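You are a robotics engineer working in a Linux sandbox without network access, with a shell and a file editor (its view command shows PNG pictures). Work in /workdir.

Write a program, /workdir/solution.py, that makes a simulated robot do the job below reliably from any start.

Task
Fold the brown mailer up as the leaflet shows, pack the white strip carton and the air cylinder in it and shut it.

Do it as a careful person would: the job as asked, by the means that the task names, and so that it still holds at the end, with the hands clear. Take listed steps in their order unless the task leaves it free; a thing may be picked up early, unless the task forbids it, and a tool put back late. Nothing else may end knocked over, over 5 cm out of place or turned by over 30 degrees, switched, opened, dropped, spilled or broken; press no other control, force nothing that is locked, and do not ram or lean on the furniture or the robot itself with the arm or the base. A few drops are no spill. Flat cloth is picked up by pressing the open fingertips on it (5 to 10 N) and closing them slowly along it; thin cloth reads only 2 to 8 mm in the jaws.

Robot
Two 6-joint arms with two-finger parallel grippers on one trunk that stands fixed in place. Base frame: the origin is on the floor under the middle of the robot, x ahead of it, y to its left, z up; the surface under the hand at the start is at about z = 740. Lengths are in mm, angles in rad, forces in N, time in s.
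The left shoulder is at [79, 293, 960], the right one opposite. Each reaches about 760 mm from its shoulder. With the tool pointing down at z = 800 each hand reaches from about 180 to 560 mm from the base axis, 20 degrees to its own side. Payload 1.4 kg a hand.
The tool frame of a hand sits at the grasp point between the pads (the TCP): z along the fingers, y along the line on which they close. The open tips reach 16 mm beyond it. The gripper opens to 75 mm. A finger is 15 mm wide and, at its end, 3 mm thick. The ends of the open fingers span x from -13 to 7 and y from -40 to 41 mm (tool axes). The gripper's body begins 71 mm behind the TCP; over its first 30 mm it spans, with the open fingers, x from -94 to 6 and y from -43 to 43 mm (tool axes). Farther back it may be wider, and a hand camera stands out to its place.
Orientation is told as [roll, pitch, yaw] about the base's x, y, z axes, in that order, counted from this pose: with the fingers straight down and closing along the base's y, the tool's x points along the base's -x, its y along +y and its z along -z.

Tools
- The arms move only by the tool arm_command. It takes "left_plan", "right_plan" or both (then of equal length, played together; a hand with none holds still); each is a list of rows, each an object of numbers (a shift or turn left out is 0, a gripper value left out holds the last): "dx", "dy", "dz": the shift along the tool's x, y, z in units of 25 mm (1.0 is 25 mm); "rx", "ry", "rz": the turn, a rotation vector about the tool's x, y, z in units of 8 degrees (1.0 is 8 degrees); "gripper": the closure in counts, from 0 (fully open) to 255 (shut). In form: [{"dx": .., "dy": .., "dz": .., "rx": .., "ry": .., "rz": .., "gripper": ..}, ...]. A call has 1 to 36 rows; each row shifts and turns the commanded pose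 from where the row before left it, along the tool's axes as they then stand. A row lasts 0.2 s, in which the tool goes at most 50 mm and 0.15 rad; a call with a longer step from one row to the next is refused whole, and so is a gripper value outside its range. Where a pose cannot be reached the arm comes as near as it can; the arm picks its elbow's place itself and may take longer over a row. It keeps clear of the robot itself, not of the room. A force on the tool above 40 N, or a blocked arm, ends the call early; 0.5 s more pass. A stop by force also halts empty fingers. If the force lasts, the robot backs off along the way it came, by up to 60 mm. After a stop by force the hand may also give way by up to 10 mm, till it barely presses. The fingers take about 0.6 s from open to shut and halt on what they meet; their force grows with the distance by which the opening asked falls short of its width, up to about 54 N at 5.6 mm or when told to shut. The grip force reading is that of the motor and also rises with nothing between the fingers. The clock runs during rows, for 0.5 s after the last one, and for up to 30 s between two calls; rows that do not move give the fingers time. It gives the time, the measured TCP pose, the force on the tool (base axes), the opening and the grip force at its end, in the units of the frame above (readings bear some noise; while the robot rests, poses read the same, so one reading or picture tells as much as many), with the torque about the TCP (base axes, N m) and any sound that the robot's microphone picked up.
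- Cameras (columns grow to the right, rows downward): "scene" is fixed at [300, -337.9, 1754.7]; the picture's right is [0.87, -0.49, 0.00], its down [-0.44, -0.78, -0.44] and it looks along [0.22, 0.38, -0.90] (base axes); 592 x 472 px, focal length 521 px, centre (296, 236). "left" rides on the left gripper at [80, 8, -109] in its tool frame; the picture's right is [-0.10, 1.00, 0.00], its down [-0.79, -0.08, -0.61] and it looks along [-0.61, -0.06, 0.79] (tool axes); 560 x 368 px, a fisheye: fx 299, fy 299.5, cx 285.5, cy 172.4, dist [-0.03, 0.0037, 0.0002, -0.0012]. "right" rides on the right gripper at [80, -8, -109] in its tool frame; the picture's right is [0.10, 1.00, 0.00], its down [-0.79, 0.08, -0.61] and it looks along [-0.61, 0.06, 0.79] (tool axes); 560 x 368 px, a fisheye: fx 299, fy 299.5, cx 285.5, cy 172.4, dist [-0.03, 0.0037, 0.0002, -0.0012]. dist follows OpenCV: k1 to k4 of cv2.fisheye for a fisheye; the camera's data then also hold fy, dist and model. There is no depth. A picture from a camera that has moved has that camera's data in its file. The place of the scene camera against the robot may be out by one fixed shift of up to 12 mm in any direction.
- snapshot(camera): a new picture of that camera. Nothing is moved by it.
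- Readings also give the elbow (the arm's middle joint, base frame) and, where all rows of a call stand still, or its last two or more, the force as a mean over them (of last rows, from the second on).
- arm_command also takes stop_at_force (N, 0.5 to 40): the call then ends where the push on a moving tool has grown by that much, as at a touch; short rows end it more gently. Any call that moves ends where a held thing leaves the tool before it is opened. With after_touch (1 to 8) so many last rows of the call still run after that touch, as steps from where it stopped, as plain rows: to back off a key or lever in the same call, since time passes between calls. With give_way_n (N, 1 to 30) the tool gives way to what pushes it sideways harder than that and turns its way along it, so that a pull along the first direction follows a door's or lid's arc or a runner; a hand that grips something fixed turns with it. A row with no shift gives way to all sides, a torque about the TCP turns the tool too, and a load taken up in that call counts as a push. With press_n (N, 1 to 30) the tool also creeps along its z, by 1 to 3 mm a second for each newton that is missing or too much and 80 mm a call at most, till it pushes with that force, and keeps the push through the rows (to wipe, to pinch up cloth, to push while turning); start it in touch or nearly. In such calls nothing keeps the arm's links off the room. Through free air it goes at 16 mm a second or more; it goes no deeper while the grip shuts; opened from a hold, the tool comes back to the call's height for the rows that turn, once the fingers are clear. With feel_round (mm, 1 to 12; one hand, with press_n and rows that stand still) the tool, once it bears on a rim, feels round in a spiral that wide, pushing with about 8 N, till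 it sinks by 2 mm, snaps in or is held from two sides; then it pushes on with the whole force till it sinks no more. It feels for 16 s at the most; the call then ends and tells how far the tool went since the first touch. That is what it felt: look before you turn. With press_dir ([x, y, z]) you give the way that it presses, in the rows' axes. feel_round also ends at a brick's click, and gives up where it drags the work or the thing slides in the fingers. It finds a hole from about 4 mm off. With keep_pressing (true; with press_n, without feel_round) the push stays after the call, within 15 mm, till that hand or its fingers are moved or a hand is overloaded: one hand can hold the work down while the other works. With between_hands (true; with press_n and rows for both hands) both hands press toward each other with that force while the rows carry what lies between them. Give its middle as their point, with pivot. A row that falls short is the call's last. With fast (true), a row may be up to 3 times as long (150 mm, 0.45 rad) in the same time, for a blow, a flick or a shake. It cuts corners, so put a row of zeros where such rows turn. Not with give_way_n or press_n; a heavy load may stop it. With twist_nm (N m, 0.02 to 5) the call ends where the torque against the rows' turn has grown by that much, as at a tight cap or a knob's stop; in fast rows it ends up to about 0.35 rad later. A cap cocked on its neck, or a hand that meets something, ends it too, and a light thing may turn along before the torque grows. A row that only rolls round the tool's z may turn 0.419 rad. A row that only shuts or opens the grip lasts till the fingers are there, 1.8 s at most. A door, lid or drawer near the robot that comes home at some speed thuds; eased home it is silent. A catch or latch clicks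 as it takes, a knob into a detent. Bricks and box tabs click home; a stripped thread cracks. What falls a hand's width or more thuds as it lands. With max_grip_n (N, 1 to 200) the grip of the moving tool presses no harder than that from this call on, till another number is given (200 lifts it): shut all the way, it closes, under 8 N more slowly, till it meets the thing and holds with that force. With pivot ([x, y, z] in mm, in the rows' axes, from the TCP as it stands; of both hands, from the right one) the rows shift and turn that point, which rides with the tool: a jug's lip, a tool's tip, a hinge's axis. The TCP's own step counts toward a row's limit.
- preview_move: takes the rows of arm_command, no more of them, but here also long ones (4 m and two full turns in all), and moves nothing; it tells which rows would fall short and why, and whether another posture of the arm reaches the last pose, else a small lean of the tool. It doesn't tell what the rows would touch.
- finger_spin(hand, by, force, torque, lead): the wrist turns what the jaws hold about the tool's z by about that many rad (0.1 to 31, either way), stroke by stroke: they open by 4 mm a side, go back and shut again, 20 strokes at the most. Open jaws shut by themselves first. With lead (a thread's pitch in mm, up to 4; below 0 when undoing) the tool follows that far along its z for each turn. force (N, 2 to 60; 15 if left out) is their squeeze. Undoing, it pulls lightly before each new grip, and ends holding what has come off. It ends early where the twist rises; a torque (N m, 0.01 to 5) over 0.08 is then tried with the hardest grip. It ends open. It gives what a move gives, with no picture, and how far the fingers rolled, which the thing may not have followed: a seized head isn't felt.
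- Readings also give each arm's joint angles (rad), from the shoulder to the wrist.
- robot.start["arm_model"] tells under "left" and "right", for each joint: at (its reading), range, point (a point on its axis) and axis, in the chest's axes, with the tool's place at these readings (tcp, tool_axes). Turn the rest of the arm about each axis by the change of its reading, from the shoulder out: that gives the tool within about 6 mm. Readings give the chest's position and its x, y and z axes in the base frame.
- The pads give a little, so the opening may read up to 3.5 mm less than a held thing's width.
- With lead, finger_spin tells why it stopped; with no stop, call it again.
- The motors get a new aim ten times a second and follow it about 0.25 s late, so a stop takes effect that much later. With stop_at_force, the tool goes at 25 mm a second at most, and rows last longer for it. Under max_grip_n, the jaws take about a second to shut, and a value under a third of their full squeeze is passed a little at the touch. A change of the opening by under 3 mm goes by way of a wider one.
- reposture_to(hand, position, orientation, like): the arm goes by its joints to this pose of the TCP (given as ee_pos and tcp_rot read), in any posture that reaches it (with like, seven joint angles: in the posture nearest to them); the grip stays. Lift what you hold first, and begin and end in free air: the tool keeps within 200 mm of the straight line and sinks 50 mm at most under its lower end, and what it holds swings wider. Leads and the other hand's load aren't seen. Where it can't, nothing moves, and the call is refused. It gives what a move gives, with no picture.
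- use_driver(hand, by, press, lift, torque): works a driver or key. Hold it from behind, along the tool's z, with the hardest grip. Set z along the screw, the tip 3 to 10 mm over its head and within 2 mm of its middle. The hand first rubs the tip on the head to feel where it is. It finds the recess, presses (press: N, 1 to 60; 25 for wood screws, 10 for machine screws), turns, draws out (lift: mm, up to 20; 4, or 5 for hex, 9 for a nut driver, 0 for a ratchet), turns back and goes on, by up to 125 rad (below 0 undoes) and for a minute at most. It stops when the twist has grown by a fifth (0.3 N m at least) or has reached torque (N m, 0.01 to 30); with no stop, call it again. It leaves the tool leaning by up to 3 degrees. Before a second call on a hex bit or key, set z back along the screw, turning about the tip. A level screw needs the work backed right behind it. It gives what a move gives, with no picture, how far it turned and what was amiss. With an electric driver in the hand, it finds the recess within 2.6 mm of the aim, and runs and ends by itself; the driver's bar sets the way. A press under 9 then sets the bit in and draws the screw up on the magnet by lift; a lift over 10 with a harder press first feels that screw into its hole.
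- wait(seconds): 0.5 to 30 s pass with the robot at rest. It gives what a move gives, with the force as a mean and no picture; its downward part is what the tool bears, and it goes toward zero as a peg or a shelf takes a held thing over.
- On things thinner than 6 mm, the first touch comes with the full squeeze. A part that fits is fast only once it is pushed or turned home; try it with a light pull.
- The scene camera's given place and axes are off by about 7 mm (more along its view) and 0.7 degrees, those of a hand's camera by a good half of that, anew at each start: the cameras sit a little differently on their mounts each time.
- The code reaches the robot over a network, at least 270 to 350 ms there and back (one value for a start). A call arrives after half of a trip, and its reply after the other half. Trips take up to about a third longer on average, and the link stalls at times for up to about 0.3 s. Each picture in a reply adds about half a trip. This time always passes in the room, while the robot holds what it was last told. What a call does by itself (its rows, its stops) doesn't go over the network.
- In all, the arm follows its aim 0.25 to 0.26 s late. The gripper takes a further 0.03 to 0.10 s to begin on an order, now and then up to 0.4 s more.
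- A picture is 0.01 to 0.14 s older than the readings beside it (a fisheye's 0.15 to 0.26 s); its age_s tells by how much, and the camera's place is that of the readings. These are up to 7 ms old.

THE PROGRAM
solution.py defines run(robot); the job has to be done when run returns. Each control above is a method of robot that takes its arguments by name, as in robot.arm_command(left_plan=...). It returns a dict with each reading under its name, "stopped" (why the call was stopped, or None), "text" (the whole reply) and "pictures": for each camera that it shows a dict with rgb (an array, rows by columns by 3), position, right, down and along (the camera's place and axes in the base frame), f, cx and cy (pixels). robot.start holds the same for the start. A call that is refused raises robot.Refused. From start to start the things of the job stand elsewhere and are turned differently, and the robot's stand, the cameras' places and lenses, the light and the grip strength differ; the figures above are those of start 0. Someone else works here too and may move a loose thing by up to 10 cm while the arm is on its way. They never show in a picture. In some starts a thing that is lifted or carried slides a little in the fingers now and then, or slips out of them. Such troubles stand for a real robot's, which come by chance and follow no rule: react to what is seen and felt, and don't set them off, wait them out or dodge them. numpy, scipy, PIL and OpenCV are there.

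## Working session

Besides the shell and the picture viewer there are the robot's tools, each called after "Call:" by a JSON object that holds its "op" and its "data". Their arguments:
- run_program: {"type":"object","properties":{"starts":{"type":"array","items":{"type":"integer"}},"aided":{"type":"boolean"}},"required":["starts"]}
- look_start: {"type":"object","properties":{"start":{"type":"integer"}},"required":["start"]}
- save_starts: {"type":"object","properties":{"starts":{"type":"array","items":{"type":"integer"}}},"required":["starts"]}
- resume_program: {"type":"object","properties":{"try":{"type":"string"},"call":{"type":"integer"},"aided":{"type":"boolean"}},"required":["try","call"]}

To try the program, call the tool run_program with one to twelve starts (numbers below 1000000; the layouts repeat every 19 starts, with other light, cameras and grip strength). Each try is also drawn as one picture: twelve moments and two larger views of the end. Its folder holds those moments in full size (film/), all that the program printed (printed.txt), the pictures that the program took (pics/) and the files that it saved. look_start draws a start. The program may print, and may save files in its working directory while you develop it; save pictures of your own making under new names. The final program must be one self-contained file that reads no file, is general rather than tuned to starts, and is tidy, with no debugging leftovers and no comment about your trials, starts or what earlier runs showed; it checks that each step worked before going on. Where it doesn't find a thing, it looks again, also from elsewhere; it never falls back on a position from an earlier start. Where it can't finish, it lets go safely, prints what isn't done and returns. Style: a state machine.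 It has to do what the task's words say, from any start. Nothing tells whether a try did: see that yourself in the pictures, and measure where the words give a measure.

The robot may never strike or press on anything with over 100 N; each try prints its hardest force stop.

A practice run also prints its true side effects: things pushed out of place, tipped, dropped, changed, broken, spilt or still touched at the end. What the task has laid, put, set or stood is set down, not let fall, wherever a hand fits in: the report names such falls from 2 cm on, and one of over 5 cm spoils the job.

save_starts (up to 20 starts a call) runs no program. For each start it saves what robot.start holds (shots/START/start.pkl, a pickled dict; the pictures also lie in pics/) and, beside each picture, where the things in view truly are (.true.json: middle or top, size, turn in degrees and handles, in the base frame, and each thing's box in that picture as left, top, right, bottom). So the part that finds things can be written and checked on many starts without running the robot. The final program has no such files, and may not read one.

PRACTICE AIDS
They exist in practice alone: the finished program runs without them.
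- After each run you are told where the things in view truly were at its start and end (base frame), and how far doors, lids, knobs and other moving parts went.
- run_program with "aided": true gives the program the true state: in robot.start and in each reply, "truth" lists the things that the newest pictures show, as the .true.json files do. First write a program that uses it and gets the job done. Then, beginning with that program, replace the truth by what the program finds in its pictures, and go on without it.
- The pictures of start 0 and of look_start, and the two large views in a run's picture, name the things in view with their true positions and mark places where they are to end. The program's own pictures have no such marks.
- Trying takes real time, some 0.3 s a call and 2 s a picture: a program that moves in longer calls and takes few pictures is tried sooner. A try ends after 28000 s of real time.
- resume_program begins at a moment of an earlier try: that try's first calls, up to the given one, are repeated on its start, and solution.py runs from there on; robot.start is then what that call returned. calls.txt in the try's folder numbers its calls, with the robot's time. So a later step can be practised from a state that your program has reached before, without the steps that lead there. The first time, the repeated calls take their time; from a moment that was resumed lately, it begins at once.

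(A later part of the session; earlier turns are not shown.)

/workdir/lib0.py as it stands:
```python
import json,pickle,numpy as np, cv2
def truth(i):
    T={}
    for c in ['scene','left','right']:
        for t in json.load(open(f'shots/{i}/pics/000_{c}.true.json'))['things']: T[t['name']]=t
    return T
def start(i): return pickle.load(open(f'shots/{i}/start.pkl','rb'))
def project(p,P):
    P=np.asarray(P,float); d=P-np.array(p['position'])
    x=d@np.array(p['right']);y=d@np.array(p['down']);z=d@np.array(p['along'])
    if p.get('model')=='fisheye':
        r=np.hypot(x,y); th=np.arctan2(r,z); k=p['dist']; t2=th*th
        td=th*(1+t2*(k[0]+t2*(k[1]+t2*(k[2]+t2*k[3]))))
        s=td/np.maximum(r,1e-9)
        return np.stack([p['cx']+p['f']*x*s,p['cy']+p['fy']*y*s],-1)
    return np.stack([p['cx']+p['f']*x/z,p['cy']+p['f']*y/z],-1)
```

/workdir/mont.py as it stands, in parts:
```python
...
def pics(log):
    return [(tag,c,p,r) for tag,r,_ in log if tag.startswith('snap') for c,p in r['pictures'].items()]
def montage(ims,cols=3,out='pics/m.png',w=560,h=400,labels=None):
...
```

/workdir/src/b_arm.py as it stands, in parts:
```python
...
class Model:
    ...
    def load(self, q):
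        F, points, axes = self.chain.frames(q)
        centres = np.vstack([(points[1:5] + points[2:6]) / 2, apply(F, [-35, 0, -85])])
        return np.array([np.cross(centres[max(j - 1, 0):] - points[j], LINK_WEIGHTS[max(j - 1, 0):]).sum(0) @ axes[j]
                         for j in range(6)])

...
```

```bash
cd /workdir; for s in 4 12 15; do echo ---- $s; grep -E "^==|see |item|park|calib|gauge|ERROR" runs/053_start$s/trace.txt | cut -c1-260; done
```

```text
---- 4
== 0 survey t=0 21:16:13
calibrate [1, 7, 7] 4 cost 34 prior 11 worst 2.4
gauge [ 1.5 -4.6] yaw -1.2
== 35 clear_table t=74 21:18:20
   item carton 0.87 (516,-275,-74) err(-0.7,1.2,0.7)
   item cylinder 0.90 (358,290,124) err(-11.8,-2.9,0.7)
park carton [ 555. -315.] 25.0
   item carton 0.87 (519,-277,-74) err(2.1,4.5,0.7)
park cylinder [535. 340.] -25.0
   item cylinder 0.90 (357,292,-55) err(-13.5,-2.7,0.7)
== 57 turn_blank t=149 21:19:34
   see 0.98 M(283,-67,33.8) err(-1.1,0.4,-0.0) sd(0.5,0.5,0.1)
== 63 turn_blank t=163 21:19:56
   see 0.98 M(326,-52,83.1) err(-0.0,1.0,0.2) sd(0.4,0.5,0.1)
== 69 turn_blank t=180 21:20:19
   see 0.99 M(335,-55,88.9) err(-0.1,1.1,0.6) sd(0.4,0.5,0.1)
== 75 turn_blank t=193 21:20:35
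== 77 crease_back t=196 21:20:39
== 92 crease_front t=233 21:21:34
   see 0.79 M(333,-55,88.1) err(-0.2,0.8,0.3) sd(0.6,0.6,0.2) F=15~5/12 B=30~2/27 lid=2~4/8
== 104 back_wall t=254 21:22:13
   see 0.94 M(333,-56,88.1) err(-0.2,0.6,0.7) sd(0.8,0.6,0.2) F=14~5/12 B=82~2/82 lid=5~3/4
== 113 front_wall t=280 21:22:48
   see 0.78 M(329,-52,82.6) err(-6.1,1.4,-0.4) sd(2.2,1.2,0.7) F=87~4/80 B=76~4/80 lid=6~4/4
== 122 turn_back t=310 21:23:26
   see 0.84 M(331,-47,83.3) err(-0.3,0.8,0.4) sd(1.1,0.6,0.2) F=80~2/80 B=79~2/80 lid=5~2/4
   see 0.91 M(355,-12,41.9) err(-1.1,1.0,0.4) sd(0.6,0.5,0.2) F=79~1/79 B=75~1/76 lid=3~2/4
   see 0.87 M(369,13,0.2) err(-1.8,0.7,0.3) sd(1.3,0.5,0.3) F=79~7/78 B=74~2/74 lid=2~3/4
== 137 ears t=348 21:24:18
   see 0.78 M(368,13,-0.0) err(-2.1,1.1,0.1) sd(0.9,0.5,0.2) F=74~1/72 B=67~2/67 lid=3~3/4 RFe=86~7/86 RBe=80~4/81
   see 0.93 M(370,12,0.3) err(-0.8,0.1,0.4) sd(0.6,0.5,0.2) F=71~1/70 B=68~1/67 lid=1~2/4 LFe=86~7/88 LBe=87~4/89 RFe=86~7/86 RBe=81~6/81
   see 0.90 M(371,13,0.0) err(-0.1,0.8,0.3) sd(0.6,0.5,0.2) F=80~1/80 B=84~1/82 lid=2~2/4 LFe=86~7/88 LBe=90~5/89 RFe=86~7/86 RBe=81~7/81
== 176 crease_side left t=462 21:28:44
   see 0.99 M(367,6,-0.3) err(-1.4,1.0,-0.2) sd(0.4,0.5,0.1) F=80~1/? B=83~1/? LFe=85~7/88 LBe=91~6/89 Lo=22~3/21 Li=60~5/60 RFe=86~7/86 RBe=81~4/81
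== 205 roll_side left t=528 21:31:10
   see 0.81 M(368,7,-0.1) err(-0.7,1.1,0.5) sd(0.6,0.6,0.2) F=81~1/80 B=83~1/82 lid=2~2/4 LFe=85~7/88 LBe=92~7/89 Lo=49~1/52 Lt=84~7/28 Li=91~7/75 RFe=86~7/86 RBe=81~7/81
== 224 crease_side right t=562 21:32:12
   see 0.88 M(367,15,-0.6) err(-1.6,0.3,0.6) sd(0.4,0.6,0.2) F=81~1/? B=81~1/? LFe=85~7/88 LBe=91~7/89 Lo=45~1/51 Lt=76~6/28 Li=92~7/74 RFe=86~7/86 RBe=80~6/81 Ro=21~3/22 Ri=61~6/61
== 248 roll_side right t=620 21:34:11
   see 0.79 M(367,15,-0.4) err(-1.7,-0.2,0.3) sd(0.6,0.7,0.3) F=88~7/80 B=82~2/81 lid=2~3/4 LFe=85~7/88 LBe=91~7/89 Lo=45~7/51 Lt=76~7/28 Li=92~7/74 RFe=86~7/86 RBe=80~7/81 Ro=52~1/? Rt=89~7/27 Ri=90~7/74
== 267 pack t=655 21:35:34
   item carton 0.88 (553,-319,24) err(4.9,-0.2,-0.3)
   see 0.87 M(372,18,-3.1) err(-1.6,0.5,0.0) sd(0.4,0.6,0.2) F=81~1/? B=81~1/? LFe=84~7/88 LBe=91~7/89 Lo=38~2/45 Lt=68~5/28 Li=90~7/75 RFe=86~7/86 RBe=80~7/81 Ro=49~1/51 Rt=88~7/27 Ri=89~7/74
   item cylinder 0.91 (527,339,-26) err(-19.6,4.2,0.7)
   see 0.85 M(372,17,-3.1) err(-1.4,1.0,0.1) sd(0.4,0.6,0.2) F=81~1/? B=81~1/? LFe=84~7/88 LBe=90~7/89 Lo=46~1/51 Lt=61~5/28 Li=88~7/75 RFe=85~7/86 RBe=80~7/81 Ro=44~1/46 Rt=87~7/27 Ri=89~7/74
== 294 wings t=726 21:37:21
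---- 12
== 0 survey t=0 21:16:13
calibrate [1, 7, 7] 4 cost 41 prior 22 worst 2.2
gauge [ 0.5 -4.4] yaw -0.4
== 35 clear_table t=74 21:18:21
   item carton 0.87 (499,-340,-36) err(1.5,1.7,0.9)
   item cylinder 0.91 (408,305,84) err(-13.1,0.8,-0.1)
park carton [ 555. -315.] 25.0
   item carton 0.88 (496,-342,-36) err(0.0,-1.4,0.9)
park cylinder [535. 340.] -25.0
   item cylinder 0.91 (407,307,-96) err(-11.3,1.8,-0.1)
== 57 turn_blank t=150 21:19:37
   see 0.99 M(290,-28,36.5) err(-0.3,-0.7,-0.1) sd(0.5,0.5,0.1)
== 63 turn_blank t=163 21:19:56
   see 1.01 M(325,-50,81.4) err(-0.5,-0.6,0.2) sd(0.4,0.5,0.1)
== 69 turn_blank t=179 21:20:18
   see 1.05 M(338,-55,89.9) err(-0.9,-0.2,0.2) sd(0.3,0.5,0.1)
== 75 turn_blank t=192 21:20:34
== 77 crease_back t=196 21:20:37
== 92 crease_front t=233 21:21:31
   see 0.90 M(336,-53,88.7) err(-0.4,-0.2,0.3) sd(0.5,0.7,0.2) F=15~5/13 B=31~2/27 lid=2~4/8
== 104 back_wall t=254 21:22:09
   see 0.98 M(336,-53,88.8) err(-0.9,-0.2,0.2) sd(1.1,0.6,0.3) F=15~7/13 B=83~2/83 lid=4~2/5
== 113 front_wall t=280 21:22:48
   see 0.84 M(335,-53,86.8) err(-2.4,0.1,-0.7) sd(1.1,0.8,0.5) F=84~2/81 B=81~2/81 lid=4~3/5
== 122 turn_back t=311 21:23:27
   see 0.83 M(336,-53,87.7) err(-2.1,-0.4,0.2) sd(0.8,0.6,0.2) F=83~1/81 B=79~1/81 lid=7~2/5
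   see 0.97 M(354,-16,44.6) err(-0.6,-0.2,-0.0) sd(0.6,0.5,0.2) F=75~2/81 B=77~1/77 lid=4~2/5
   see 0.91 M(370,14,0.1) err(0.8,-0.4,0.2) sd(1.5,0.5,0.3) F=75~7/? B=77~2/75 lid=2~3/5
== 137 ears t=349 21:24:17
   see 0.90 M(365,13,0.8) err(-3.8,-1.2,0.9) sd(0.5,0.6,0.2) F=76~1/71 B=66~2/67 lid=4~4/5 RFe=87~7/88 RBe=80~3/79
   see 0.93 M(369,14,0.3) err(-1.0,-0.3,0.2) sd(0.8,0.7,0.2) F=72~1/70 B=66~1/66 lid=3~2/5 LFe=87~7/92 LBe=82~3/81 RFe=87~7/? RBe=80~7/79
   see 0.94 M(370,14,0.3) err(-0.1,-0.1,0.5) sd(0.5,0.6,0.2) F=76~1/82 B=86~1/83 lid=4~2/7 LFe=86~7/92 LBe=82~5/81 Lw=2~1/7 RFe=87~7/? RBe=80~7/79
== 176 crease_side left t=465 21:28:41
   see 0.98 M(367,8,-0.1) err(-0.6,-0.5,0.3) sd(0.3,0.5,0.2) F=76~1/? B=82~1/? lid=4~2/? LFe=86~7/91 LBe=81~5/80 Lo=24~2/20 Li=59~5/61 Lw=2~1/7 RFe=87~7/88 RBe=80~7/79
== 205 roll_side left t=533 21:31:12
   see 0.86 M(363,17,1.8) err(-0.2,1.1,0.2) sd(0.5,0.7,0.2) F=79~1/82 B=84~1/81 lid=1~2/6 LFe=85~7/88 LBe=81~7/81 Lo=48~1/52 Lt=84~7/30 Li=91~7/76 Lw=2~1/7 RFe=87~7/? RBe=80~7/79
== 224 crease_side right t=568 21:32:14
ERROR Trouble('an edge of the blank could not be lifted') [('run', 1429), ('crease_side', 1265), ('take_edge', 1083)]
---- 15
== 0 survey t=0 21:16:13
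calibrate [1, 7, 7] 4 cost 26 prior 12 worst 1.8
gauge [-4.2 -3.5] yaw 0.6
== 35 clear_table t=71 21:18:11
   item carton 0.87 (492,-312,63) err(0.6,1.6,-0.6)
   item cylinder 0.91 (444,307,-113) err(-10.4,-0.4,0.4)
park carton [ 555. -315.] 25.0
   item carton 0.88 (492,-312,64) err(0.6,1.6,0.9)
park cylinder [535. 370.] 0.0
   item cylinder 0.91 (444,307,67) err(-10.4,-0.4,0.4)
== 57 turn_blank t=145 21:19:24
   see 0.97 M(358,-3,67.4) err(0.3,0.5,-0.3) sd(0.5,0.7,0.2)
== 63 turn_blank t=159 21:19:45
   see 0.97 M(344,-47,88.6) err(0.2,0.1,-0.1) sd(0.5,0.6,0.1)
== 69 turn_blank t=173 21:20:04
== 71 crease_back t=177 21:20:07
== 86 crease_front t=214 21:21:04
   see 1.00 M(341,-46,88.2) err(-0.7,-0.7,-0.2) sd(0.6,0.6,0.2) F=13~6/12 B=29~2/27 lid=3~3/7
== 98 back_wall t=235 21:21:41
   see 0.99 M(341,-43,87.7) err(2.5,-0.3,-0.4) sd(0.4,0.9,0.1) F=14~6/12 B=82~1/81 lid=-0~1/6
== 107 front_wall t=261 21:22:15
   see 0.79 M(338,-36,83.2) err(-0.5,-0.5,0.1) sd(1.4,1.2,0.4) F=80~2/79 B=84~4/77 lid=1~6/7
== 116 turn_back t=291 21:22:52
   see 1.01 M(336,-36,83.2) err(-0.2,0.6,0.2) sd(1.1,0.9,0.2) F=79~1/79 B=76~1/77 lid=7~1/7
   see 0.97 M(357,-5,42.3) err(0.9,0.2,-0.3) sd(0.8,0.6,0.2) F=78~2/78 B=75~2/74 lid=5~3/7
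   see 0.97 M(371,14,0.6) err(0.6,0.5,-0.0) sd(0.8,0.5,0.2) F=78~3/78 B=74~2/73 lid=5~2/7
== 131 ears t=328 21:23:41
   see 0.96 M(371,14,0.4) err(0.4,0.7,-0.3) sd(0.7,0.6,0.2) F=72~1/71 B=66~2/65 lid=4~2/7 RFe=87~7/86 RBe=81~4/82
   see 0.98 M(371,13,0.6) err(-0.8,-0.1,0.0) sd(0.9,0.5,0.2) F=71~1/69 B=64~2/64 lid=5~3/7 LFe=86~7/88 LBe=80~7/87 RFe=87~7/86 RBe=81~7/82
   see 0.85 M(372,13,0.5) err(0.2,0.2,-0.2) sd(0.9,0.6,0.2) F=80~1/80 B=82~2/81 lid=5~2/7 LFe=86~7/88 LBe=80~7/87 RFe=87~7/86 RBe=81~7/82
== 170 crease_side left t=443 21:27:36
   see 0.99 M(367,6,0.6) err(-1.1,-0.1,-0.1) sd(0.5,0.6,0.2) F=82~1/? B=80~1/? lid=6~2/? LFe=87~7/87 LBe=80~7/86 Lo=22~3/19 Li=60~5/62 RFe=87~7/85 RBe=81~5/82
== 199 roll_side left t=511 21:30:11
   see 0.55 M(389,-39,-0.7) err(1.4,34.2,-0.3) sd(0.8,1.6,0.3) F=80~2/79 B=88~2/78 lid=-5~4/7 flap=-6~3/-1 LFe=87~7/87 LBe=80~7/86 Lo=75~2/46 Lt=89~7/2 Li=90~7/64 RFe=87~7/85 RBe=81~7/82
== 218 crease_side right t=545 21:31:17
ERROR Trouble('an edge of the blank could not be lifted') [('run', 1429), ('crease_side', 1265), ('take_edge', 1083)]
```

```bash
cd /workdir; sed -n '/^== 176/,/^== 248/p' runs/053_start4/trace.txt | cut -c1-230
```

```text
== 176 crease_side left t=462 21:28:44
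177 crease_si:6 l(-6,245,100)d(-2,-2,1)F(-3,-1,-0)w0
178 take_edge:10 l(-6,246,14)d(0,-1,3)F(1,-0,2)w0 M(367,19,0.7)
179 take_edge:11 l(-6,235,0)d(1,-3,2)F(-2,7,3)w0 M(367,19,0.9)
180 take_edge:12 l(-6,232,32)d(1,-12,7)F(-6,-2,1)w0 Li=1
181 take_edge:14 l(-6,194,74)d(0,0,-2)F(2,0,-1)w0
182 take_edge:15 l(-6,251,45)d(0,-2,3)F(-2,-1,-0)w0 M(368,19,0.9)
183 scoop:3 l(-6,245,4)d(3,0,2)F(1,-0,0)w56
184 scoop:4 l(-6,220,4)d(-1,14,-1)F(0,7,2)w56 Li=0
185 scoop:8 l(-6,255,20)d(-2,-1,0)F(2,0,-1)w56 Lo=1
186 take_edge:10 l(-6,246,14)d(1,0,2)F(-4,1,1)w0
187 take_edge:11 l(-6,235,0)d(2,-3,2)F(-0,7,4)w0
188 take_edge:12 l(-6,232,32)d(0,0,2)F(-1,2,1)w0 Li=7 Lo=8 Lt=7
189 take_edge:14 l(-6,194,74)d(-1,6,-4)F(2,3,-1)w0 Li=11 Lo=25 Lt=12
190 take_edge:15 l(-6,251,45)d(-1,-3,3)F(-2,-2,1)w0 Li=1 Lo=6
191 scoop:3 l(-6,245,4)d(1,0,3)F(-1,-0,2)w56
192 scoop:4 l(-6,220,4)d(-0,2,-1)F(3,2,-1)w56
193 pinch:2 l(-6,203,55)d(-1,0,-1)F(3,0,-3)w56 Li=2 Lo=14 Lt=3
194 pinch:3 l(-6,203,55)d(-1,0,-1)F(1,1,0)w2g54 Li=5 Lo=23 Lt=6
195 crease_si:10 l(-6,118,114)d(-2,6,-2)F(-1,3,-2)w2g54 M(367,20,1.1 t0 z1) Li=4 Lo=76 Lt=5
196 crease_si:11 #40 scene
197 crease_si:12 M(367,20,1.1)
198 crease_si:14 l(-6,184,72)d(-2,-1,2)F(-0,1,4)w2g54 M(367,20,0.9) Li=21 Lo=29 Lt=15
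199 crease_si:15 r(-40,-200,130)d(-2,-0,0)F(-3,1,-1)w0 M(368,20,0.8 t0 z1) Lt=14
200 crease_si:17 l(-6,149,46)d(-3,0,-3)F(-2,3,1)w2g54 M(367,16,1.1 t0 z1) B=82 Li=104 Lo=2 Lt=11
201 crease_si:18 #41 scene
202 crease_si:19 M(367,16,1.2 t0 z1) Li=106 Lt=10
203 crease_si:21 l(-6,145,85)d(-3,-0,-3)F(-0,1,-1)w2g54 M(365,13,1.0 t1 z2) Li=72 Lo=30 Lt=4 RBe=81 Ro=1
204 crease_si:23 l(-20,215,150)d(-1,-3,-1)F(1,-1,1)w45 M(365,12,1.0) Li=60 Lo=21 Lt=1
205 see:6 #42 scene
   see 0.99 M(367,6,-0.3) err(-1.4,1.0,-0.2) sd(0.4,0.5,0.1) F=80~1/? B=83~1/? LFe=85~7/88 LBe=91~6/89 Lo=22~3/21 Li=60~5/60 RFe=86~7/86 RBe=81~4/81
== 205 roll_side left t=528 21:31:10
206 hold:3 r(-14,-8,17)d(-1,-2,1)F(-2,-2,1)w0 M(365,12,0.5) B=82 F=80 lid=4
207 hold:4 r(-14,-8,3)d(-1,-9,-3)F(-1,-1,17)w0
208 roll_side:11 l(-6,196,61)d(-1,1,3)F(-1,-2,3)w50
209 roll_side:13 l(-6,70,73)d(-4,5,-7)F(0,1,0)w52 LFe=91 Li=104 Lo=74 Lt=9
210 roll_side:14 #43 scene
211 roll_side:16 l(-6,65,67)d(-5,2,-4)F(0,2,0)w49 LFe=88 Li=102 Lo=86 Lt=7
212 roll_side:16 l(-3,64,62)d(-8,1,-5)F(1,1,1)w46 LFe=89 Li=107 Lo=90 Lt=8
213 roll_side:16 l(1,66,56)d(-11,2,-6)F(-1,2,2)w40 Li=119 Lo=88
214 roll_side:16 l(4,70,51)d(-13,2,-6)F(-4,4,3)w35 Li=127 Lo=89
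215 roll_side:16 l(6,74,45)d(-13,0,-4)F(0,1,2)w29g5 LBe=90 LFe=90 Li=132 Lo=90 Lt=10
216 roll_side:16 l(7,81,39)d(-12,-2,-1)F(-4,1,2)w25g5 Li=129 Lt=22
217 roll_side:16 l(6,90,33)d(-11,-3,3)F(-4,2,5)w17g7 Li=124 Lt=40
218 roll_side:18 #44 scene
219 roll_side:20 l(-6,92,30)d(1,-1,5)F(-1,2,2)w10g22 F=81 Lt=52
220 roll_side:21 #45 scene Li=123 Lt=53
221 roll_side:22 l(-6,92,30)d(0,1,4)F(-0,0,5)w9g16 Li=122 Lt=58 Ro=0
222 roll_side:23 l(-6,92,30)d(2,-3,5)F(-0,0,2)w28 LBe=89 LFe=89 Li=113 Lo=89 Lt=43
223 roll_side:24 l(-40,200,130)d(-3,-1,-3)F(0,-1,-3)w28 M(365,13,0.5) F=80 LFe=88 Li=75 Lo=52 Lt=28
224 see:6 #46 scene
   see 0.81 M(368,7,-0.1) err(-0.7,1.1,0.5) sd(0.6,0.6,0.2) F=81~1/80 B=83~1/82 lid=2~2/4 LFe=85~7/88 LBe=92~7/89 Lo=49~1/52 Lt=84~7/28 Li=91~7/75 RFe=86~7/86 RBe=81~7/81
== 224 crease_side right t=562 21:32:12
225 crease_si:4 l(-40,200,130)d(-3,0,1)F(-1,-0,1)w28 r(-40,-200,130)d(-1,-1,-2)F(0,-0,-2)w0 M(365,13,0.8)
226 hold:3 l(-14,8,17)d(-4,-0,0)F(-1,2,1)w0 M(365,13,0.7) B=82 lid=4
227 hold:4 l(-14,8,3)d(-7,5,-4)F(-1,3,18)w0
228 crease_si:6 r(-6,-245,100)d(-3,1,0)F(-4,1,-0)w0
229 take_edge:10 r(-6,-246,14)d(1,-1,1)F(-1,-1,1)w0
230 take_edge:11 r(-6,-235,0)d(0,4,1)F(2,-5,0)w0
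231 take_edge:12 r(-6,-232,32)d(1,0,2)F(3,-4,-0)w0 Ri=6 Ro=8 Rt=7
232 take_edge:14 r(-6,-194,74)d(-0,-5,-6)F(1,-2,-1)w0 Ri=10 Ro=26 Rt=11
233 take_edge:15 r(-6,-251,45)d(-0,1,2)F(-2,1,1)w0 lid=4 Ri=1 Ro=7
234 scoop:3 r(-6,-245,4)d(2,-2,1)F(4,-1,-2)w56
235 scoop:4 r(-6,-220,4)d(-1,-1,-1)F(1,-1,-0)w56
236 pinch:2 r(-6,-203,55)d(1,0,-2)F(2,-2,-2)w56 Ri=2 Ro=14 Rt=2
237 pinch:3 r(-6,-203,55)d(0,-1,-3)F(1,1,0)w2g54 Ri=6 Ro=22 Rt=6
238 crease_si:10 r(-6,-118,114)d(-0,-5,-2)F(-1,-2,-3)w2g54 M(365,13,0.5) B=80 RBe=86 Ri=4 Ro=77 Rt=5
239 crease_si:11 #47 scene
240 crease_si:12 Rt=4
241 crease_si:14 r(-6,-184,72)d(1,1,4)F(2,-0,4)w2g54 M(366,13,0.9) RBe=81 Ri=20 Ro=30 Rt=14
242 crease_si:15 l(-40,200,130)d(-2,-4,-2)F(-3,0,-1)w0 M(366,13,1.0) Lo=51 Lt=28
243 crease_si:17 r(-6,-149,46)d(-0,-1,-2)F(-3,-4,2)w2g54 M(368,16,-0.2 t0 z1) F=80 Ri=105 Ro=2 Rt=11
244 crease_si:18 #48 scene M(368,16,-0.2) B=80
245 crease_si:19 M(368,16,-0.3 t0 z1) Ri=106 Rt=10
246 crease_si:21 r(-6,-145,85)d(-1,1,-2)F(-0,-1,-2)w2g54 M(365,20,0.2 t1 z3) LBe=89 Li=74 Ri=72 Ro=30 Rt=4
247 crease_si:23 r(-20,-215,150)d(-1,0,-0)F(3,1,1)w44 M(365,22,0.3) Ri=61 Ro=22 Rt=1
248 see:6 #49 scene M(365,22,0.0)
   see 0.88 M(367,15,-0.6) err(-1.6,0.3,0.6) sd(0.4,0.6,0.2) F=81~1/? B=81~1/? LFe=85~7/88 LBe=91~7/89 Lo=45~1/51 Lt=76~6/28 Li=92~7/74 RFe=86~7/86 RBe=80~6/81 Ro=21~3/22 Ri=61~6/61
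== 248 roll_side right t=620 21:34:11
```

```bash
cd /workdir; sed -n '/^== 199/,/^== 218/p' runs/053_start15/trace.txt | cut -c1-230;  sed -n '/^== 224/,$p' runs/053_start12/trace.txt | cut -c1-230 | head -32; sed -n '/^== 267/,$p' runs/053_start4/trace.txt | cut -c1-200 | head -16
```

```text
== 199 roll_side left t=511 21:30:11
200 hold:3 r(-14,-8,17)d(-2,-0,0)F(-2,-2,2)w0 B=80 F=80 lid=7
201 hold:4 r(-14,-8,3)d(-3,-7,-4)F(0,-0,18)w0
202 roll_side:11 l(-6,195,62)d(-1,3,1)F(0,0,1)w49
203 roll_side:13 l(-6,70,73)d(-4,7,-6)F(-1,3,2)w53 LBe=98 LFe=106 Li=106 Lo=68 Lt=7
204 roll_side:14 #42 scene
205 roll_side:16 l(-6,65,67)d(-3,9,-1)F(1,2,1)w51 M(372,5,0.2) B=82 F=82 LBe=91 LFe=110 Lo=71 stopped: stopped in row 3 (left hand): the held thing left the tool; the commanded pose is now the measured one
206 roll_side:16 l(-4,59,60)d(-2,5,5)F(-1,2,3)w46 M(376,-5,0.0) B=81 LBe=87 LFe=112 Li=108 Lo=73 Lt=5
207 roll_side:16 l(-4,62,49)d(6,-7,19)F(1,-1,2)w41 M(380,-19,-0.7) B=80 F=83 LFe=106 Li=106 Lo=75 Lt=6 stopped: stopped in row 3 (left hand): the held thing left the tool; the commanded pose is now the measured one
208 roll_side:16 l(-10,74,31)d(16,-19,34)F(-1,1,5)w37 M(383,-21,-1.4) B=79 F=80 LFe=92 Li=107 Lo=77 Lt=5
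209 roll_side:16 l(-18,91,19)d(27,-35,45)F(-1,1,7)w31 M(383,-21,-1.5) F=82 LBe=88 LFe=108 Lo=85
210 roll_side:16 l(-26,102,15)d(42,-51,59)F(-0,1,2)w24 M(387,-30,-2.3) flap=-1 F=80 LFe=90 Li=94 Lt=4 stopped: stopped in row 3 (left hand): the held thing left the tool; the commanded pose is now the measured one
211 roll_side:16 l(-26,109,11)d(47,-54,63)F(-0,1,2)w17 M(387,-31,-2.2) LFe=88 Li=93 Lo=86 Lt=6
212 roll_side:18 #43 scene
213 roll_side:20 l(-6,92,30)d(40,-35,55)F(-2,1,-0)w3 M(391,-46,-2.8) B=78 LBe=87 Li=74 Lo=64 Lt=2
214 roll_side:21 #44 scene
215 roll_side:22 l(-6,92,30)d(33,-31,46)F(1,0,2)w3 M(388,-51,-1.4) F=79 Li=90 Lo=53 Lt=5
216 roll_side:23 l(-6,92,30)d(36,-33,51)F(1,0,-1)w28 M(390,-70,-1.1) LBe=86 LFe=87 Li=76 Lo=52 Lt=3
217 roll_side:24 l(-40,200,130)d(32,-10,20)F(-3,-1,-2)w28 Li=64 Lo=46 Lt=2
218 see:6 #45 scene
   see 0.55 M(389,-39,-0.7) err(1.4,34.2,-0.3) sd(0.8,1.6,0.3) F=80~2/79 B=88~2/78 lid=-5~4/7 flap=-6~3/-1 LFe=87~7/87 LBe=80~7/86 Lo=75~2/46 Lt=89~7/2 Li=90~7/64 RFe=87~7/85 RBe=81~7/82
== 218 crease_side right t=545 21:31:17
== 224 crease_side right t=568 21:32:14
225 crease_si:4 l(-40,200,130)d(-6,10,5)F(1,0,-0)w28 r(-40,-200,130)d(22,21,26)F(1,1,1)w0 M(362,21,2.0) flap=-1
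226 hold:3 l(-14,8,17)d(-11,13,-1)F(-1,1,2)w0 M(362,21,1.9) B=81 F=82 Li=78
227 hold:4 l(-14,8,3)d(-12,23,-2)F(-1,-2,23)w0 M(364,21,1.6 t0 z1) Li=89 Lt=28 left hand out of reach, approached as far as the arm can: row 7 (row 7: the arm would meet the robot's body; short by 6.0 mm and 0.017 rad)
228 crease_si:6 r(-6,-245,100)d(26,28,30)F(-5,-0,-1)w0 B=82
229 take_edge:10 r(-6,-246,14)d(45,41,35)F(0,-1,1)w0 M(364,21,1.7 t0 z1) LBe=82 Li=90
230 take_edge:11 r(-6,-235,0)d(45,66,38)F(1,-1,-2)w0 B=83 Lo=51
231 take_edge:12 r(-6,-232,32)d(41,49,40)F(3,-1,0)w0 M(364,21,1.7) B=84 LFe=89
232 take_edge:14 r(-6,-194,74)d(31,28,32)F(1,-1,-1)w0 F=83 Li=91
233 take_edge:15 r(-6,-251,45)d(35,38,28)F(-4,4,1)w0 M(364,21,1.6)
234 scoop:3 r(-6,-245,4)d(46,45,31)F(-1,-0,-0)w55 B=85
235 scoop:4 r(-6,-220,4)d(44,45,32)F(1,-1,-1)w55 M(364,21,1.7) LBe=83
236 scoop:8 r(-6,-255,20)d(39,42,29)F(-1,2,0)w55
237 take_edge:10 r(-6,-246,14)d(42,42,29)F(0,-0,1)w0 LFe=90
238 take_edge:11 r(-6,-235,0)d(45,65,36)F(1,-1,-1)w0 F=84
239 take_edge:12 r(-6,-232,32)d(39,48,38)F(-1,1,1)w0
240 take_edge:14 r(-6,-194,74)d(31,28,34)F(6,-3,-2)w0
241 take_edge:15 r(-6,-251,45)d(35,37,28)F(-2,3,0)w0
242 scoop:3 r(-6,-245,4)d(44,44,29)F(0,-2,1)w56
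243 scoop:4 r(-6,-220,4)d(42,43,32)F(4,-2,-2)w56 M(364,21,1.6)
244 scoop:8 r(-6,-255,20)d(40,44,30)F(-2,0,0)w56
245 take_edge:10 r(-6,-246,14)d(43,44,31)F(2,0,1)w0 B=86
246 take_edge:11 r(-6,-235,0)d(46,65,38)F(4,-2,-1)w0 Lt=29
247 take_edge:12 r(-6,-232,32)d(39,49,39)F(-3,0,0)w0
248 take_edge:14 r(-6,-194,74)d(30,28,34)F(2,-1,-1)w0
249 take_edge:15 r(-6,-251,45)d(33,39,30)F(3,-2,-1)w0
250 scoop:3 r(-6,-245,4)d(45,45,30)F(2,-2,-0)w56
251 scoop:4 r(-6,-220,4)d(42,44,33)F(3,-1,-3)w56 Lo=50
252 scoop:8 r(-6,-255,20)d(40,42,29)F(-3,4,1)w56
253 take_edge:10 r(-6,-246,14)d(45,42,32)F(1,0,2)w0
254 take_edge:11 r(-6,-235,0)d(46,65,37)F(5,-0,-1)w0 M(364,21,1.4)
255 take_edge:12 r(-6,-232,32)d(40,48,39)F(-1,1,2)w0 LBe=84
== 267 pack t=655 21:35:34
268 pack:1 l(-40,200,130)d(-0,-1,-1)F(-1,-1,-2)w0 r(-40,-200,130)d(-4,0,-1)F(-2,-1,0)w28 M(365,21,0.0) Ro=52
269 pick:9 r(130,-357,100)d(-0,-0,2)F(-2,-0,-0)w75 flap=-1 F=80 lid=4
270 look_at:2 #54 right
   item carton 0.88 (553,-319,24) err(4.9,-0.2,-0.3)
271 pick:18 r(189,-332,7)d(3,1,3)F(3,-1,0)w75 B=81
272 pick:19 r(189,-332,7)d(2,1,1)F(1,0,2)w45
273 transfer:4 r(189,-332,92)d(-1,0,-1)F(4,1,-0)w15 stopped: stopped in row 3 (right hand): the held thing left the tool; the commanded pose is now the measured one
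274 transfer:5 r(-5,-230,95)d(1,1,-2)F(4,0,-0)w0 RBe=81 RFe=86 Ri=74 Ro=52 Rt=27
275 transfer:6 r(0,0,24)d(0,2,2)F(-1,-2,2)w0 M(365,21,0.2) B=81 F=80 lid=4
276 transfer:7 r(0,0,10)d(-4,-3,-5)F(0,-1,2)w0
277 transfer:8 r(0,0,10)d(-2,-2,-4)F(-0,-1,-0)w54
278 transfer:9 r(0,0,105)d(-2,-3,-7)F(-3,-2,-1)w54 M(365,21,0.0) flap=-1
279 pack:4 r(-30,0,12)d(-0,3,2)F(0,-1,1)w0 M(365,21,0.2) Li=81 Lo=48 Lt=29 Ro=52
280 pack:5 r(7,0,12)d(1,2,1)F(-1,-2,1)w0 M(370,24,-2.3) B=80 Li=83 Lo=45 Lt=30 Ro=51
281 pack:6 r(-40,-200,130)d(-2,1,-4)F(-0,-0,-0)w0 M(370,24,-2.0) Li=75 Lt=28 Rt=27
```

```bash
cd /workdir; sed -n '/^== 205/,/^== 224/p' runs/053_start12/trace.txt | cut -c1-250; cat > mont2.py <<'E'
import sys,pickle,mont,cv2
d=sys.argv[1]; sel=eval('['+sys.argv[2]+']'); crop=eval(sys.argv[3]) if len(sys.argv)>3 else None
cols=int(sys.argv[4]) if len(sys.argv)>4 else 2
P=mont.pics(pickle.load(open(f'runs/{d}/log.pkl','rb')))
ims=[P[i][2]['rgb'] if not crop or P[i][1]!='scene' else P[i][2]['rgb'][crop[1]:crop[3],crop[0]:crop[2]] for i in sel]
w=1400//cols
mont.montage(ims,cols,labels=[f'{i} {P[i][1]} {P[i][0][5:]}' for i in sel],w=w,h=int(w*.7))
E
python3 mont2.py 053_start4 43,44,45,46 '(130,130,380,305)'; cat plan.py | head -80
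```

```text
== 205 roll_side left t=533 21:31:12
206 hold:3 r(-14,-8,17)d(-3,-1,1)F(-0,-1,-0)w0 B=81 F=82 lid=6
207 hold:4 r(-14,-8,3)d(-3,-6,-3)F(-1,0,17)w0
208 roll_side:11 l(-6,193,64)d(1,2,-1)F(-0,1,0)w50
209 roll_side:13 l(-6,70,73)d(-2,8,-7)F(2,2,0)w52 B=80 LBe=96 Li=103 Lo=73 Lt=8
210 roll_side:14 #43 scene
211 roll_side:16 l(-6,65,67)d(-2,3,-4)F(-1,1,2)w49 B=82 LBe=88 Lo=83 Lt=7
212 roll_side:16 l(-5,63,63)d(-4,3,-6)F(1,1,2)w44 LBe=89 Li=108 Lo=89 Lt=8
213 roll_side:16 l(-3,65,58)d(-4,4,-8)F(1,-1,-0)w40 Li=118
214 roll_side:16 l(-2,67,52)d(-6,3,-7)F(-1,2,1)w37 LBe=90 LFe=90 Li=123 Lo=90 Lt=9
215 roll_side:16 l(-1,73,46)d(-5,2,-4)F(0,1,0)w30 Li=134 Lt=8
216 roll_side:16 l(-1,79,40)d(-5,0,-0)F(-4,4,3)w24 Li=132 Lt=17
217 roll_side:16 l(-1,88,33)d(-5,1,4)F(-1,0,1)w17 M(367,14,0.2) Li=124 Lt=40 Ro=0 stopped: stopped in row 3 (left hand): the held thing left the tool; the commanded pose is now the measured one
218 roll_side:18 #44 scene
219 roll_side:20 l(-6,92,30)d(0,6,6)F(0,-0,0)w8g44 M(366,16,0.0 t0 z1) Li=123 Lt=56
220 roll_side:21 #45 scene Li=122 Lt=57
221 roll_side:22 l(-6,92,30)d(-1,7,5)F(2,-1,5)w8g44
222 roll_side:23 l(-6,92,30)d(-3,6,4)F(2,-2,-0)w28 M(365,21,0.0) LBe=89 LFe=89 Li=113 Lo=89 Lt=44
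223 roll_side:24 l(-40,200,130)d(-8,8,3)F(0,-1,-1)w28 M(362,21,1.9) B=81 LBe=81 LFe=88 Li=76 Lo=52 Lt=30
224 see:6 #46 scene
   see 0.86 M(363,17,1.8) err(-0.2,1.1,0.2) sd(0.5,0.7,0.2) F=79~1/82 B=84~1/81 lid=1~2/6 LFe=85~7/88 LBe=81~7/81 Lo=48~1/52 Lt=84~7/30 Li=91~7/76 Lw=2~1/7 RFe=87~7/? RBe=80~7/79
== 224 crease_side right t=568 21:32:14
"""Offline geometry: hand, arm, body and box shapes, clearances and drawings."""
import glob, re, sys, pickle
from lib0 import truth, start
SRC = ''.join(open(f).read() for f in sorted(glob.glob('/workdir/src/[a-y]_*.py')))
exec(compile(re.sub(r'#@ (.*)', r'self.arms.hint(\1)', SRC), 'src', 'exec'))
from scipy.spatial import ConvexHull
np.set_printoptions(linewidth=200, suppress=True, precision=1)
def boxpts(x, y, z): return [(a, b, c) for a in x for b in y for c in z]
def cyl(a, b, r, n=10):
    a, b = np.array(a, float), np.array(b, float); d = unit(b - a); u = unit(np.cross(d, [.3, .5, .8])); v = np.cross(d, u)
    return [p + r * (math.cos(t) * u + math.sin(t) * v) for p in (a, b) for t in np.arange(n) * 2 * math.pi / n]
class Hull:
    def __init__(s, pts, name, step=6):
        s.name = name; s.V = np.array(pts, float); H = ConvexHull(s.V); s.eq = np.unique(H.equations.round(6), axis=0); s.tri = H.simplices; s.n = H.equations[:, :3]
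        E = {tuple(sorted((t[i], t[(i + 1) % 3]))) for t in H.simplices for i in range(3)}
        s.S = np.vstack([np.linspace(s.V[a], s.V[b], 2 + int(np.linalg.norm(s.V[a] - s.V[b]) / step)) for a, b in E])
        s.c = s.V.mean(0); s.r = np.linalg.norm(s.V - s.c, axis=1).max()
    def sd(s, P): return (P @ s.eq[:, :3].T + s.eq[:, 3]).max(1)
def dist(A, TA, B, TB, far=40):
    X = inv(TA) @ TB
    if np.linalg.norm(apply(X, B.c) - A.c) - A.r - B.r > far: return far
    return min(A.sd(apply(X, B.S)).min(), B.sd(apply(inv(X), A.S)).min(), far)
def sect(z, x0, t): return boxpts((x0, 6.5), (0, t), (z,))
F1 = sect(16, -8, 3) + sect(-4, -31, 7) + sect(-16, -46, 10.5)
F2 = sect(-16, -46, 10.5) + sect(-45, -84, 24) + sect(-56, -92, 26)
flip = lambda P: [(x, -y, z) for x, y, z in P]
FING = {1: [Hull(F1, 'tip+', 3), Hull(F2, 'finger+')], -1: [Hull(flip(F1), 'tip-', 3), Hull(flip(F2), 'finger-')]}
def handparts(s):
    return [Hull(boxpts((-94, 6), (-44, 44), (-82, -56)), 'body'), Hull(cyl((-45, 0, -82), (-45, 0, -190), 30), 'motor', 10),
            Hull(cyl((-15, 0, -120), (75, 8 * s, -120), 6), 'stalk'), Hull(boxpts((70, 96), (8 * s - 11, 8 * s + 11), (-130, -104)), 'cam')]
HAND = {'left': handparts(1), 'right': handparts(-1)}
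S12 = start(12)
MODEL = {h: Model(S12, h) for h in HANDS}
for h in HANDS: MODEL[h].error = np.zeros(24)
def link_poses(ch, q):
    R, t = np.eye(3), np.zeros(3); out = []
    for p, a, d in zip(ch.points, ch.axes, q - ch.q0):
        S = rot(a * d); t = t + R @ (p - S @ p); R = R @ S; out.append(pose(t, R))
    return out
def armparts(ch):
    p, a = ch.points, ch.axes; up = a[5]; c = p[5] + up * ((p[4] - p[5]) @ up); out = unit(p[4] - c)
    return [(1, Hull(cyl(p[1], p[2], 36), 'upper', 20)), (2, Hull(cyl(p[2] + [0, 0, 55], p[3], 32), 'fore', 20)),
            (3, Hull(cyl(p[3] - 36 * a[3], p[3] + 36 * a[3], 32), 'wrist', 12)), (3, Hull(cyl(p[4], p[4] + 56 * out, 30), 'yawmotor', 12)), (2, Hull(cyl(p[2] - 50 * a[2], p[2] + 50 * a[2], 45), 'elbow', 20))]
ARM = {h: armparts(MODEL[h].chain) for h in HANDS}
BODY = [Hull(boxpts((-40, 158), (-400, 400), (838, 868)), 'bar', 15)]
def parts(h, q, w):
    ch = MODEL[h].chain; T = ch.fk(q); L = link_poses(ch, q)
    return [(f, T @ pose((0, s * w / 2, 0))) for s in (1, -1) for f in FING[s]] + [(p, T) for p in HAND[h]] + [(p, L[j]) for j, p in ARM[h]]
PH = {n: Hull([(x, y, z) for x, y in v[3] for z in (0, CARD)], n, 5) for n, v in PANELS.items()}
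def boxparts(M, ang): return [(PH[n], M @ T) for n, T in panel_poses(ang).items()]
def nearest(A, B, skip=lambda a, b: False):
    return min([(round(float(dist(a, Ta, b, Tb)), 1), a.name, b.name) for a, Ta in A for b, Tb in B if not skip(a.name, b.name)], default=(99, '', ''))
def lowest(A, skip=('tip+', 'tip-')): return min((round(float(apply(T, a.V)[:, 2].min() - 740), 1), a.name) for a, T in A if a.name not in skip)
def draw(items, eye, target, size=(640, 480), f=900, im=None, proj=None):
    if proj is None:
        eye = np.array(eye, float); z = unit(np.array(target) - eye); x = unit(np.cross(z, [0, 0, 1]) if abs(z[2]) < .999 else [0, -1, 0]); C = inv(pose(eye, np.array([x, np.cross(z, x), z]).T))
        pic = dict(f=f, cx=size[0] / 2, cy=size[1] / 2)
    else: C, pic = proj
    col = np.full((size[1], size[0], 3), 235, np.uint8); zb = np.full((size[1], size[0]), 1e9)
    for (H, T), c in items:
        V = apply(C @ T, H.V)
        if V[:, 2].min() < 20: continue
        uv = lens(pic, V)
        for t, n in zip(H.tri, H.n):
            n = (C @ T)[:3, :3] @ n
            if n @ V[t[0]] > 0: continue
            x0, y0 = np.maximum(uv[t].min(0).astype(int), 0); x1, y1 = np.minimum(uv[t].max(0).astype(int) + 2, size)
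            if x1 <= x0 or y1 <= y0: continue
            m = np.zeros((y1 - y0, x1 - x0), np.uint8); cv2.fillConvexPoly(m, ((uv[t] - [x0, y0]) * 16).astype(np.int32), 1, 8, 4)
            ys, xs = np.nonzero(m); ys += y0; xs += x0
            if not len(ys): continue
            d = np.clip((n @ V[t[0]]) / (n[0] * (xs - pic['cx']) / pic['f'] + n[1] * (ys - pic['cy']) / pic['f'] + n[2] - 1e-9), V[t, 2].min(), V[t, 2].max())
            k = d < zb[ys, xs]; zb[ys[k], xs[k]] = d[k]; col[ys[k], xs[k]] = np.array(c) * (.55 + .45 * abs(n @ unit([.4, -.5, -.8])))
    return col


OBS = [(Hull(p, n, 15), np.eye(4)) for n, p in dict(tray=boxpts((150, 470), (-520, -340), (740, 778)), gauges=boxpts((370, 545), (-600, -397), (740, 825)),
    board=[(x, y, z) for x in (135, 555) for y, z in ((600, 740), (610, 740), (478, 1005), (486, 1005))],
    leaflet=[(x, y, z) for y in (-215, 205) for x, z in ((578, 740), (780, 740), (700, 1005))], leaflet2=[(x, y, z) for y in (-260, 260) for x, z in ((615, 740), (780, 740), (735, 1005))]).items()]
class Fake:
```

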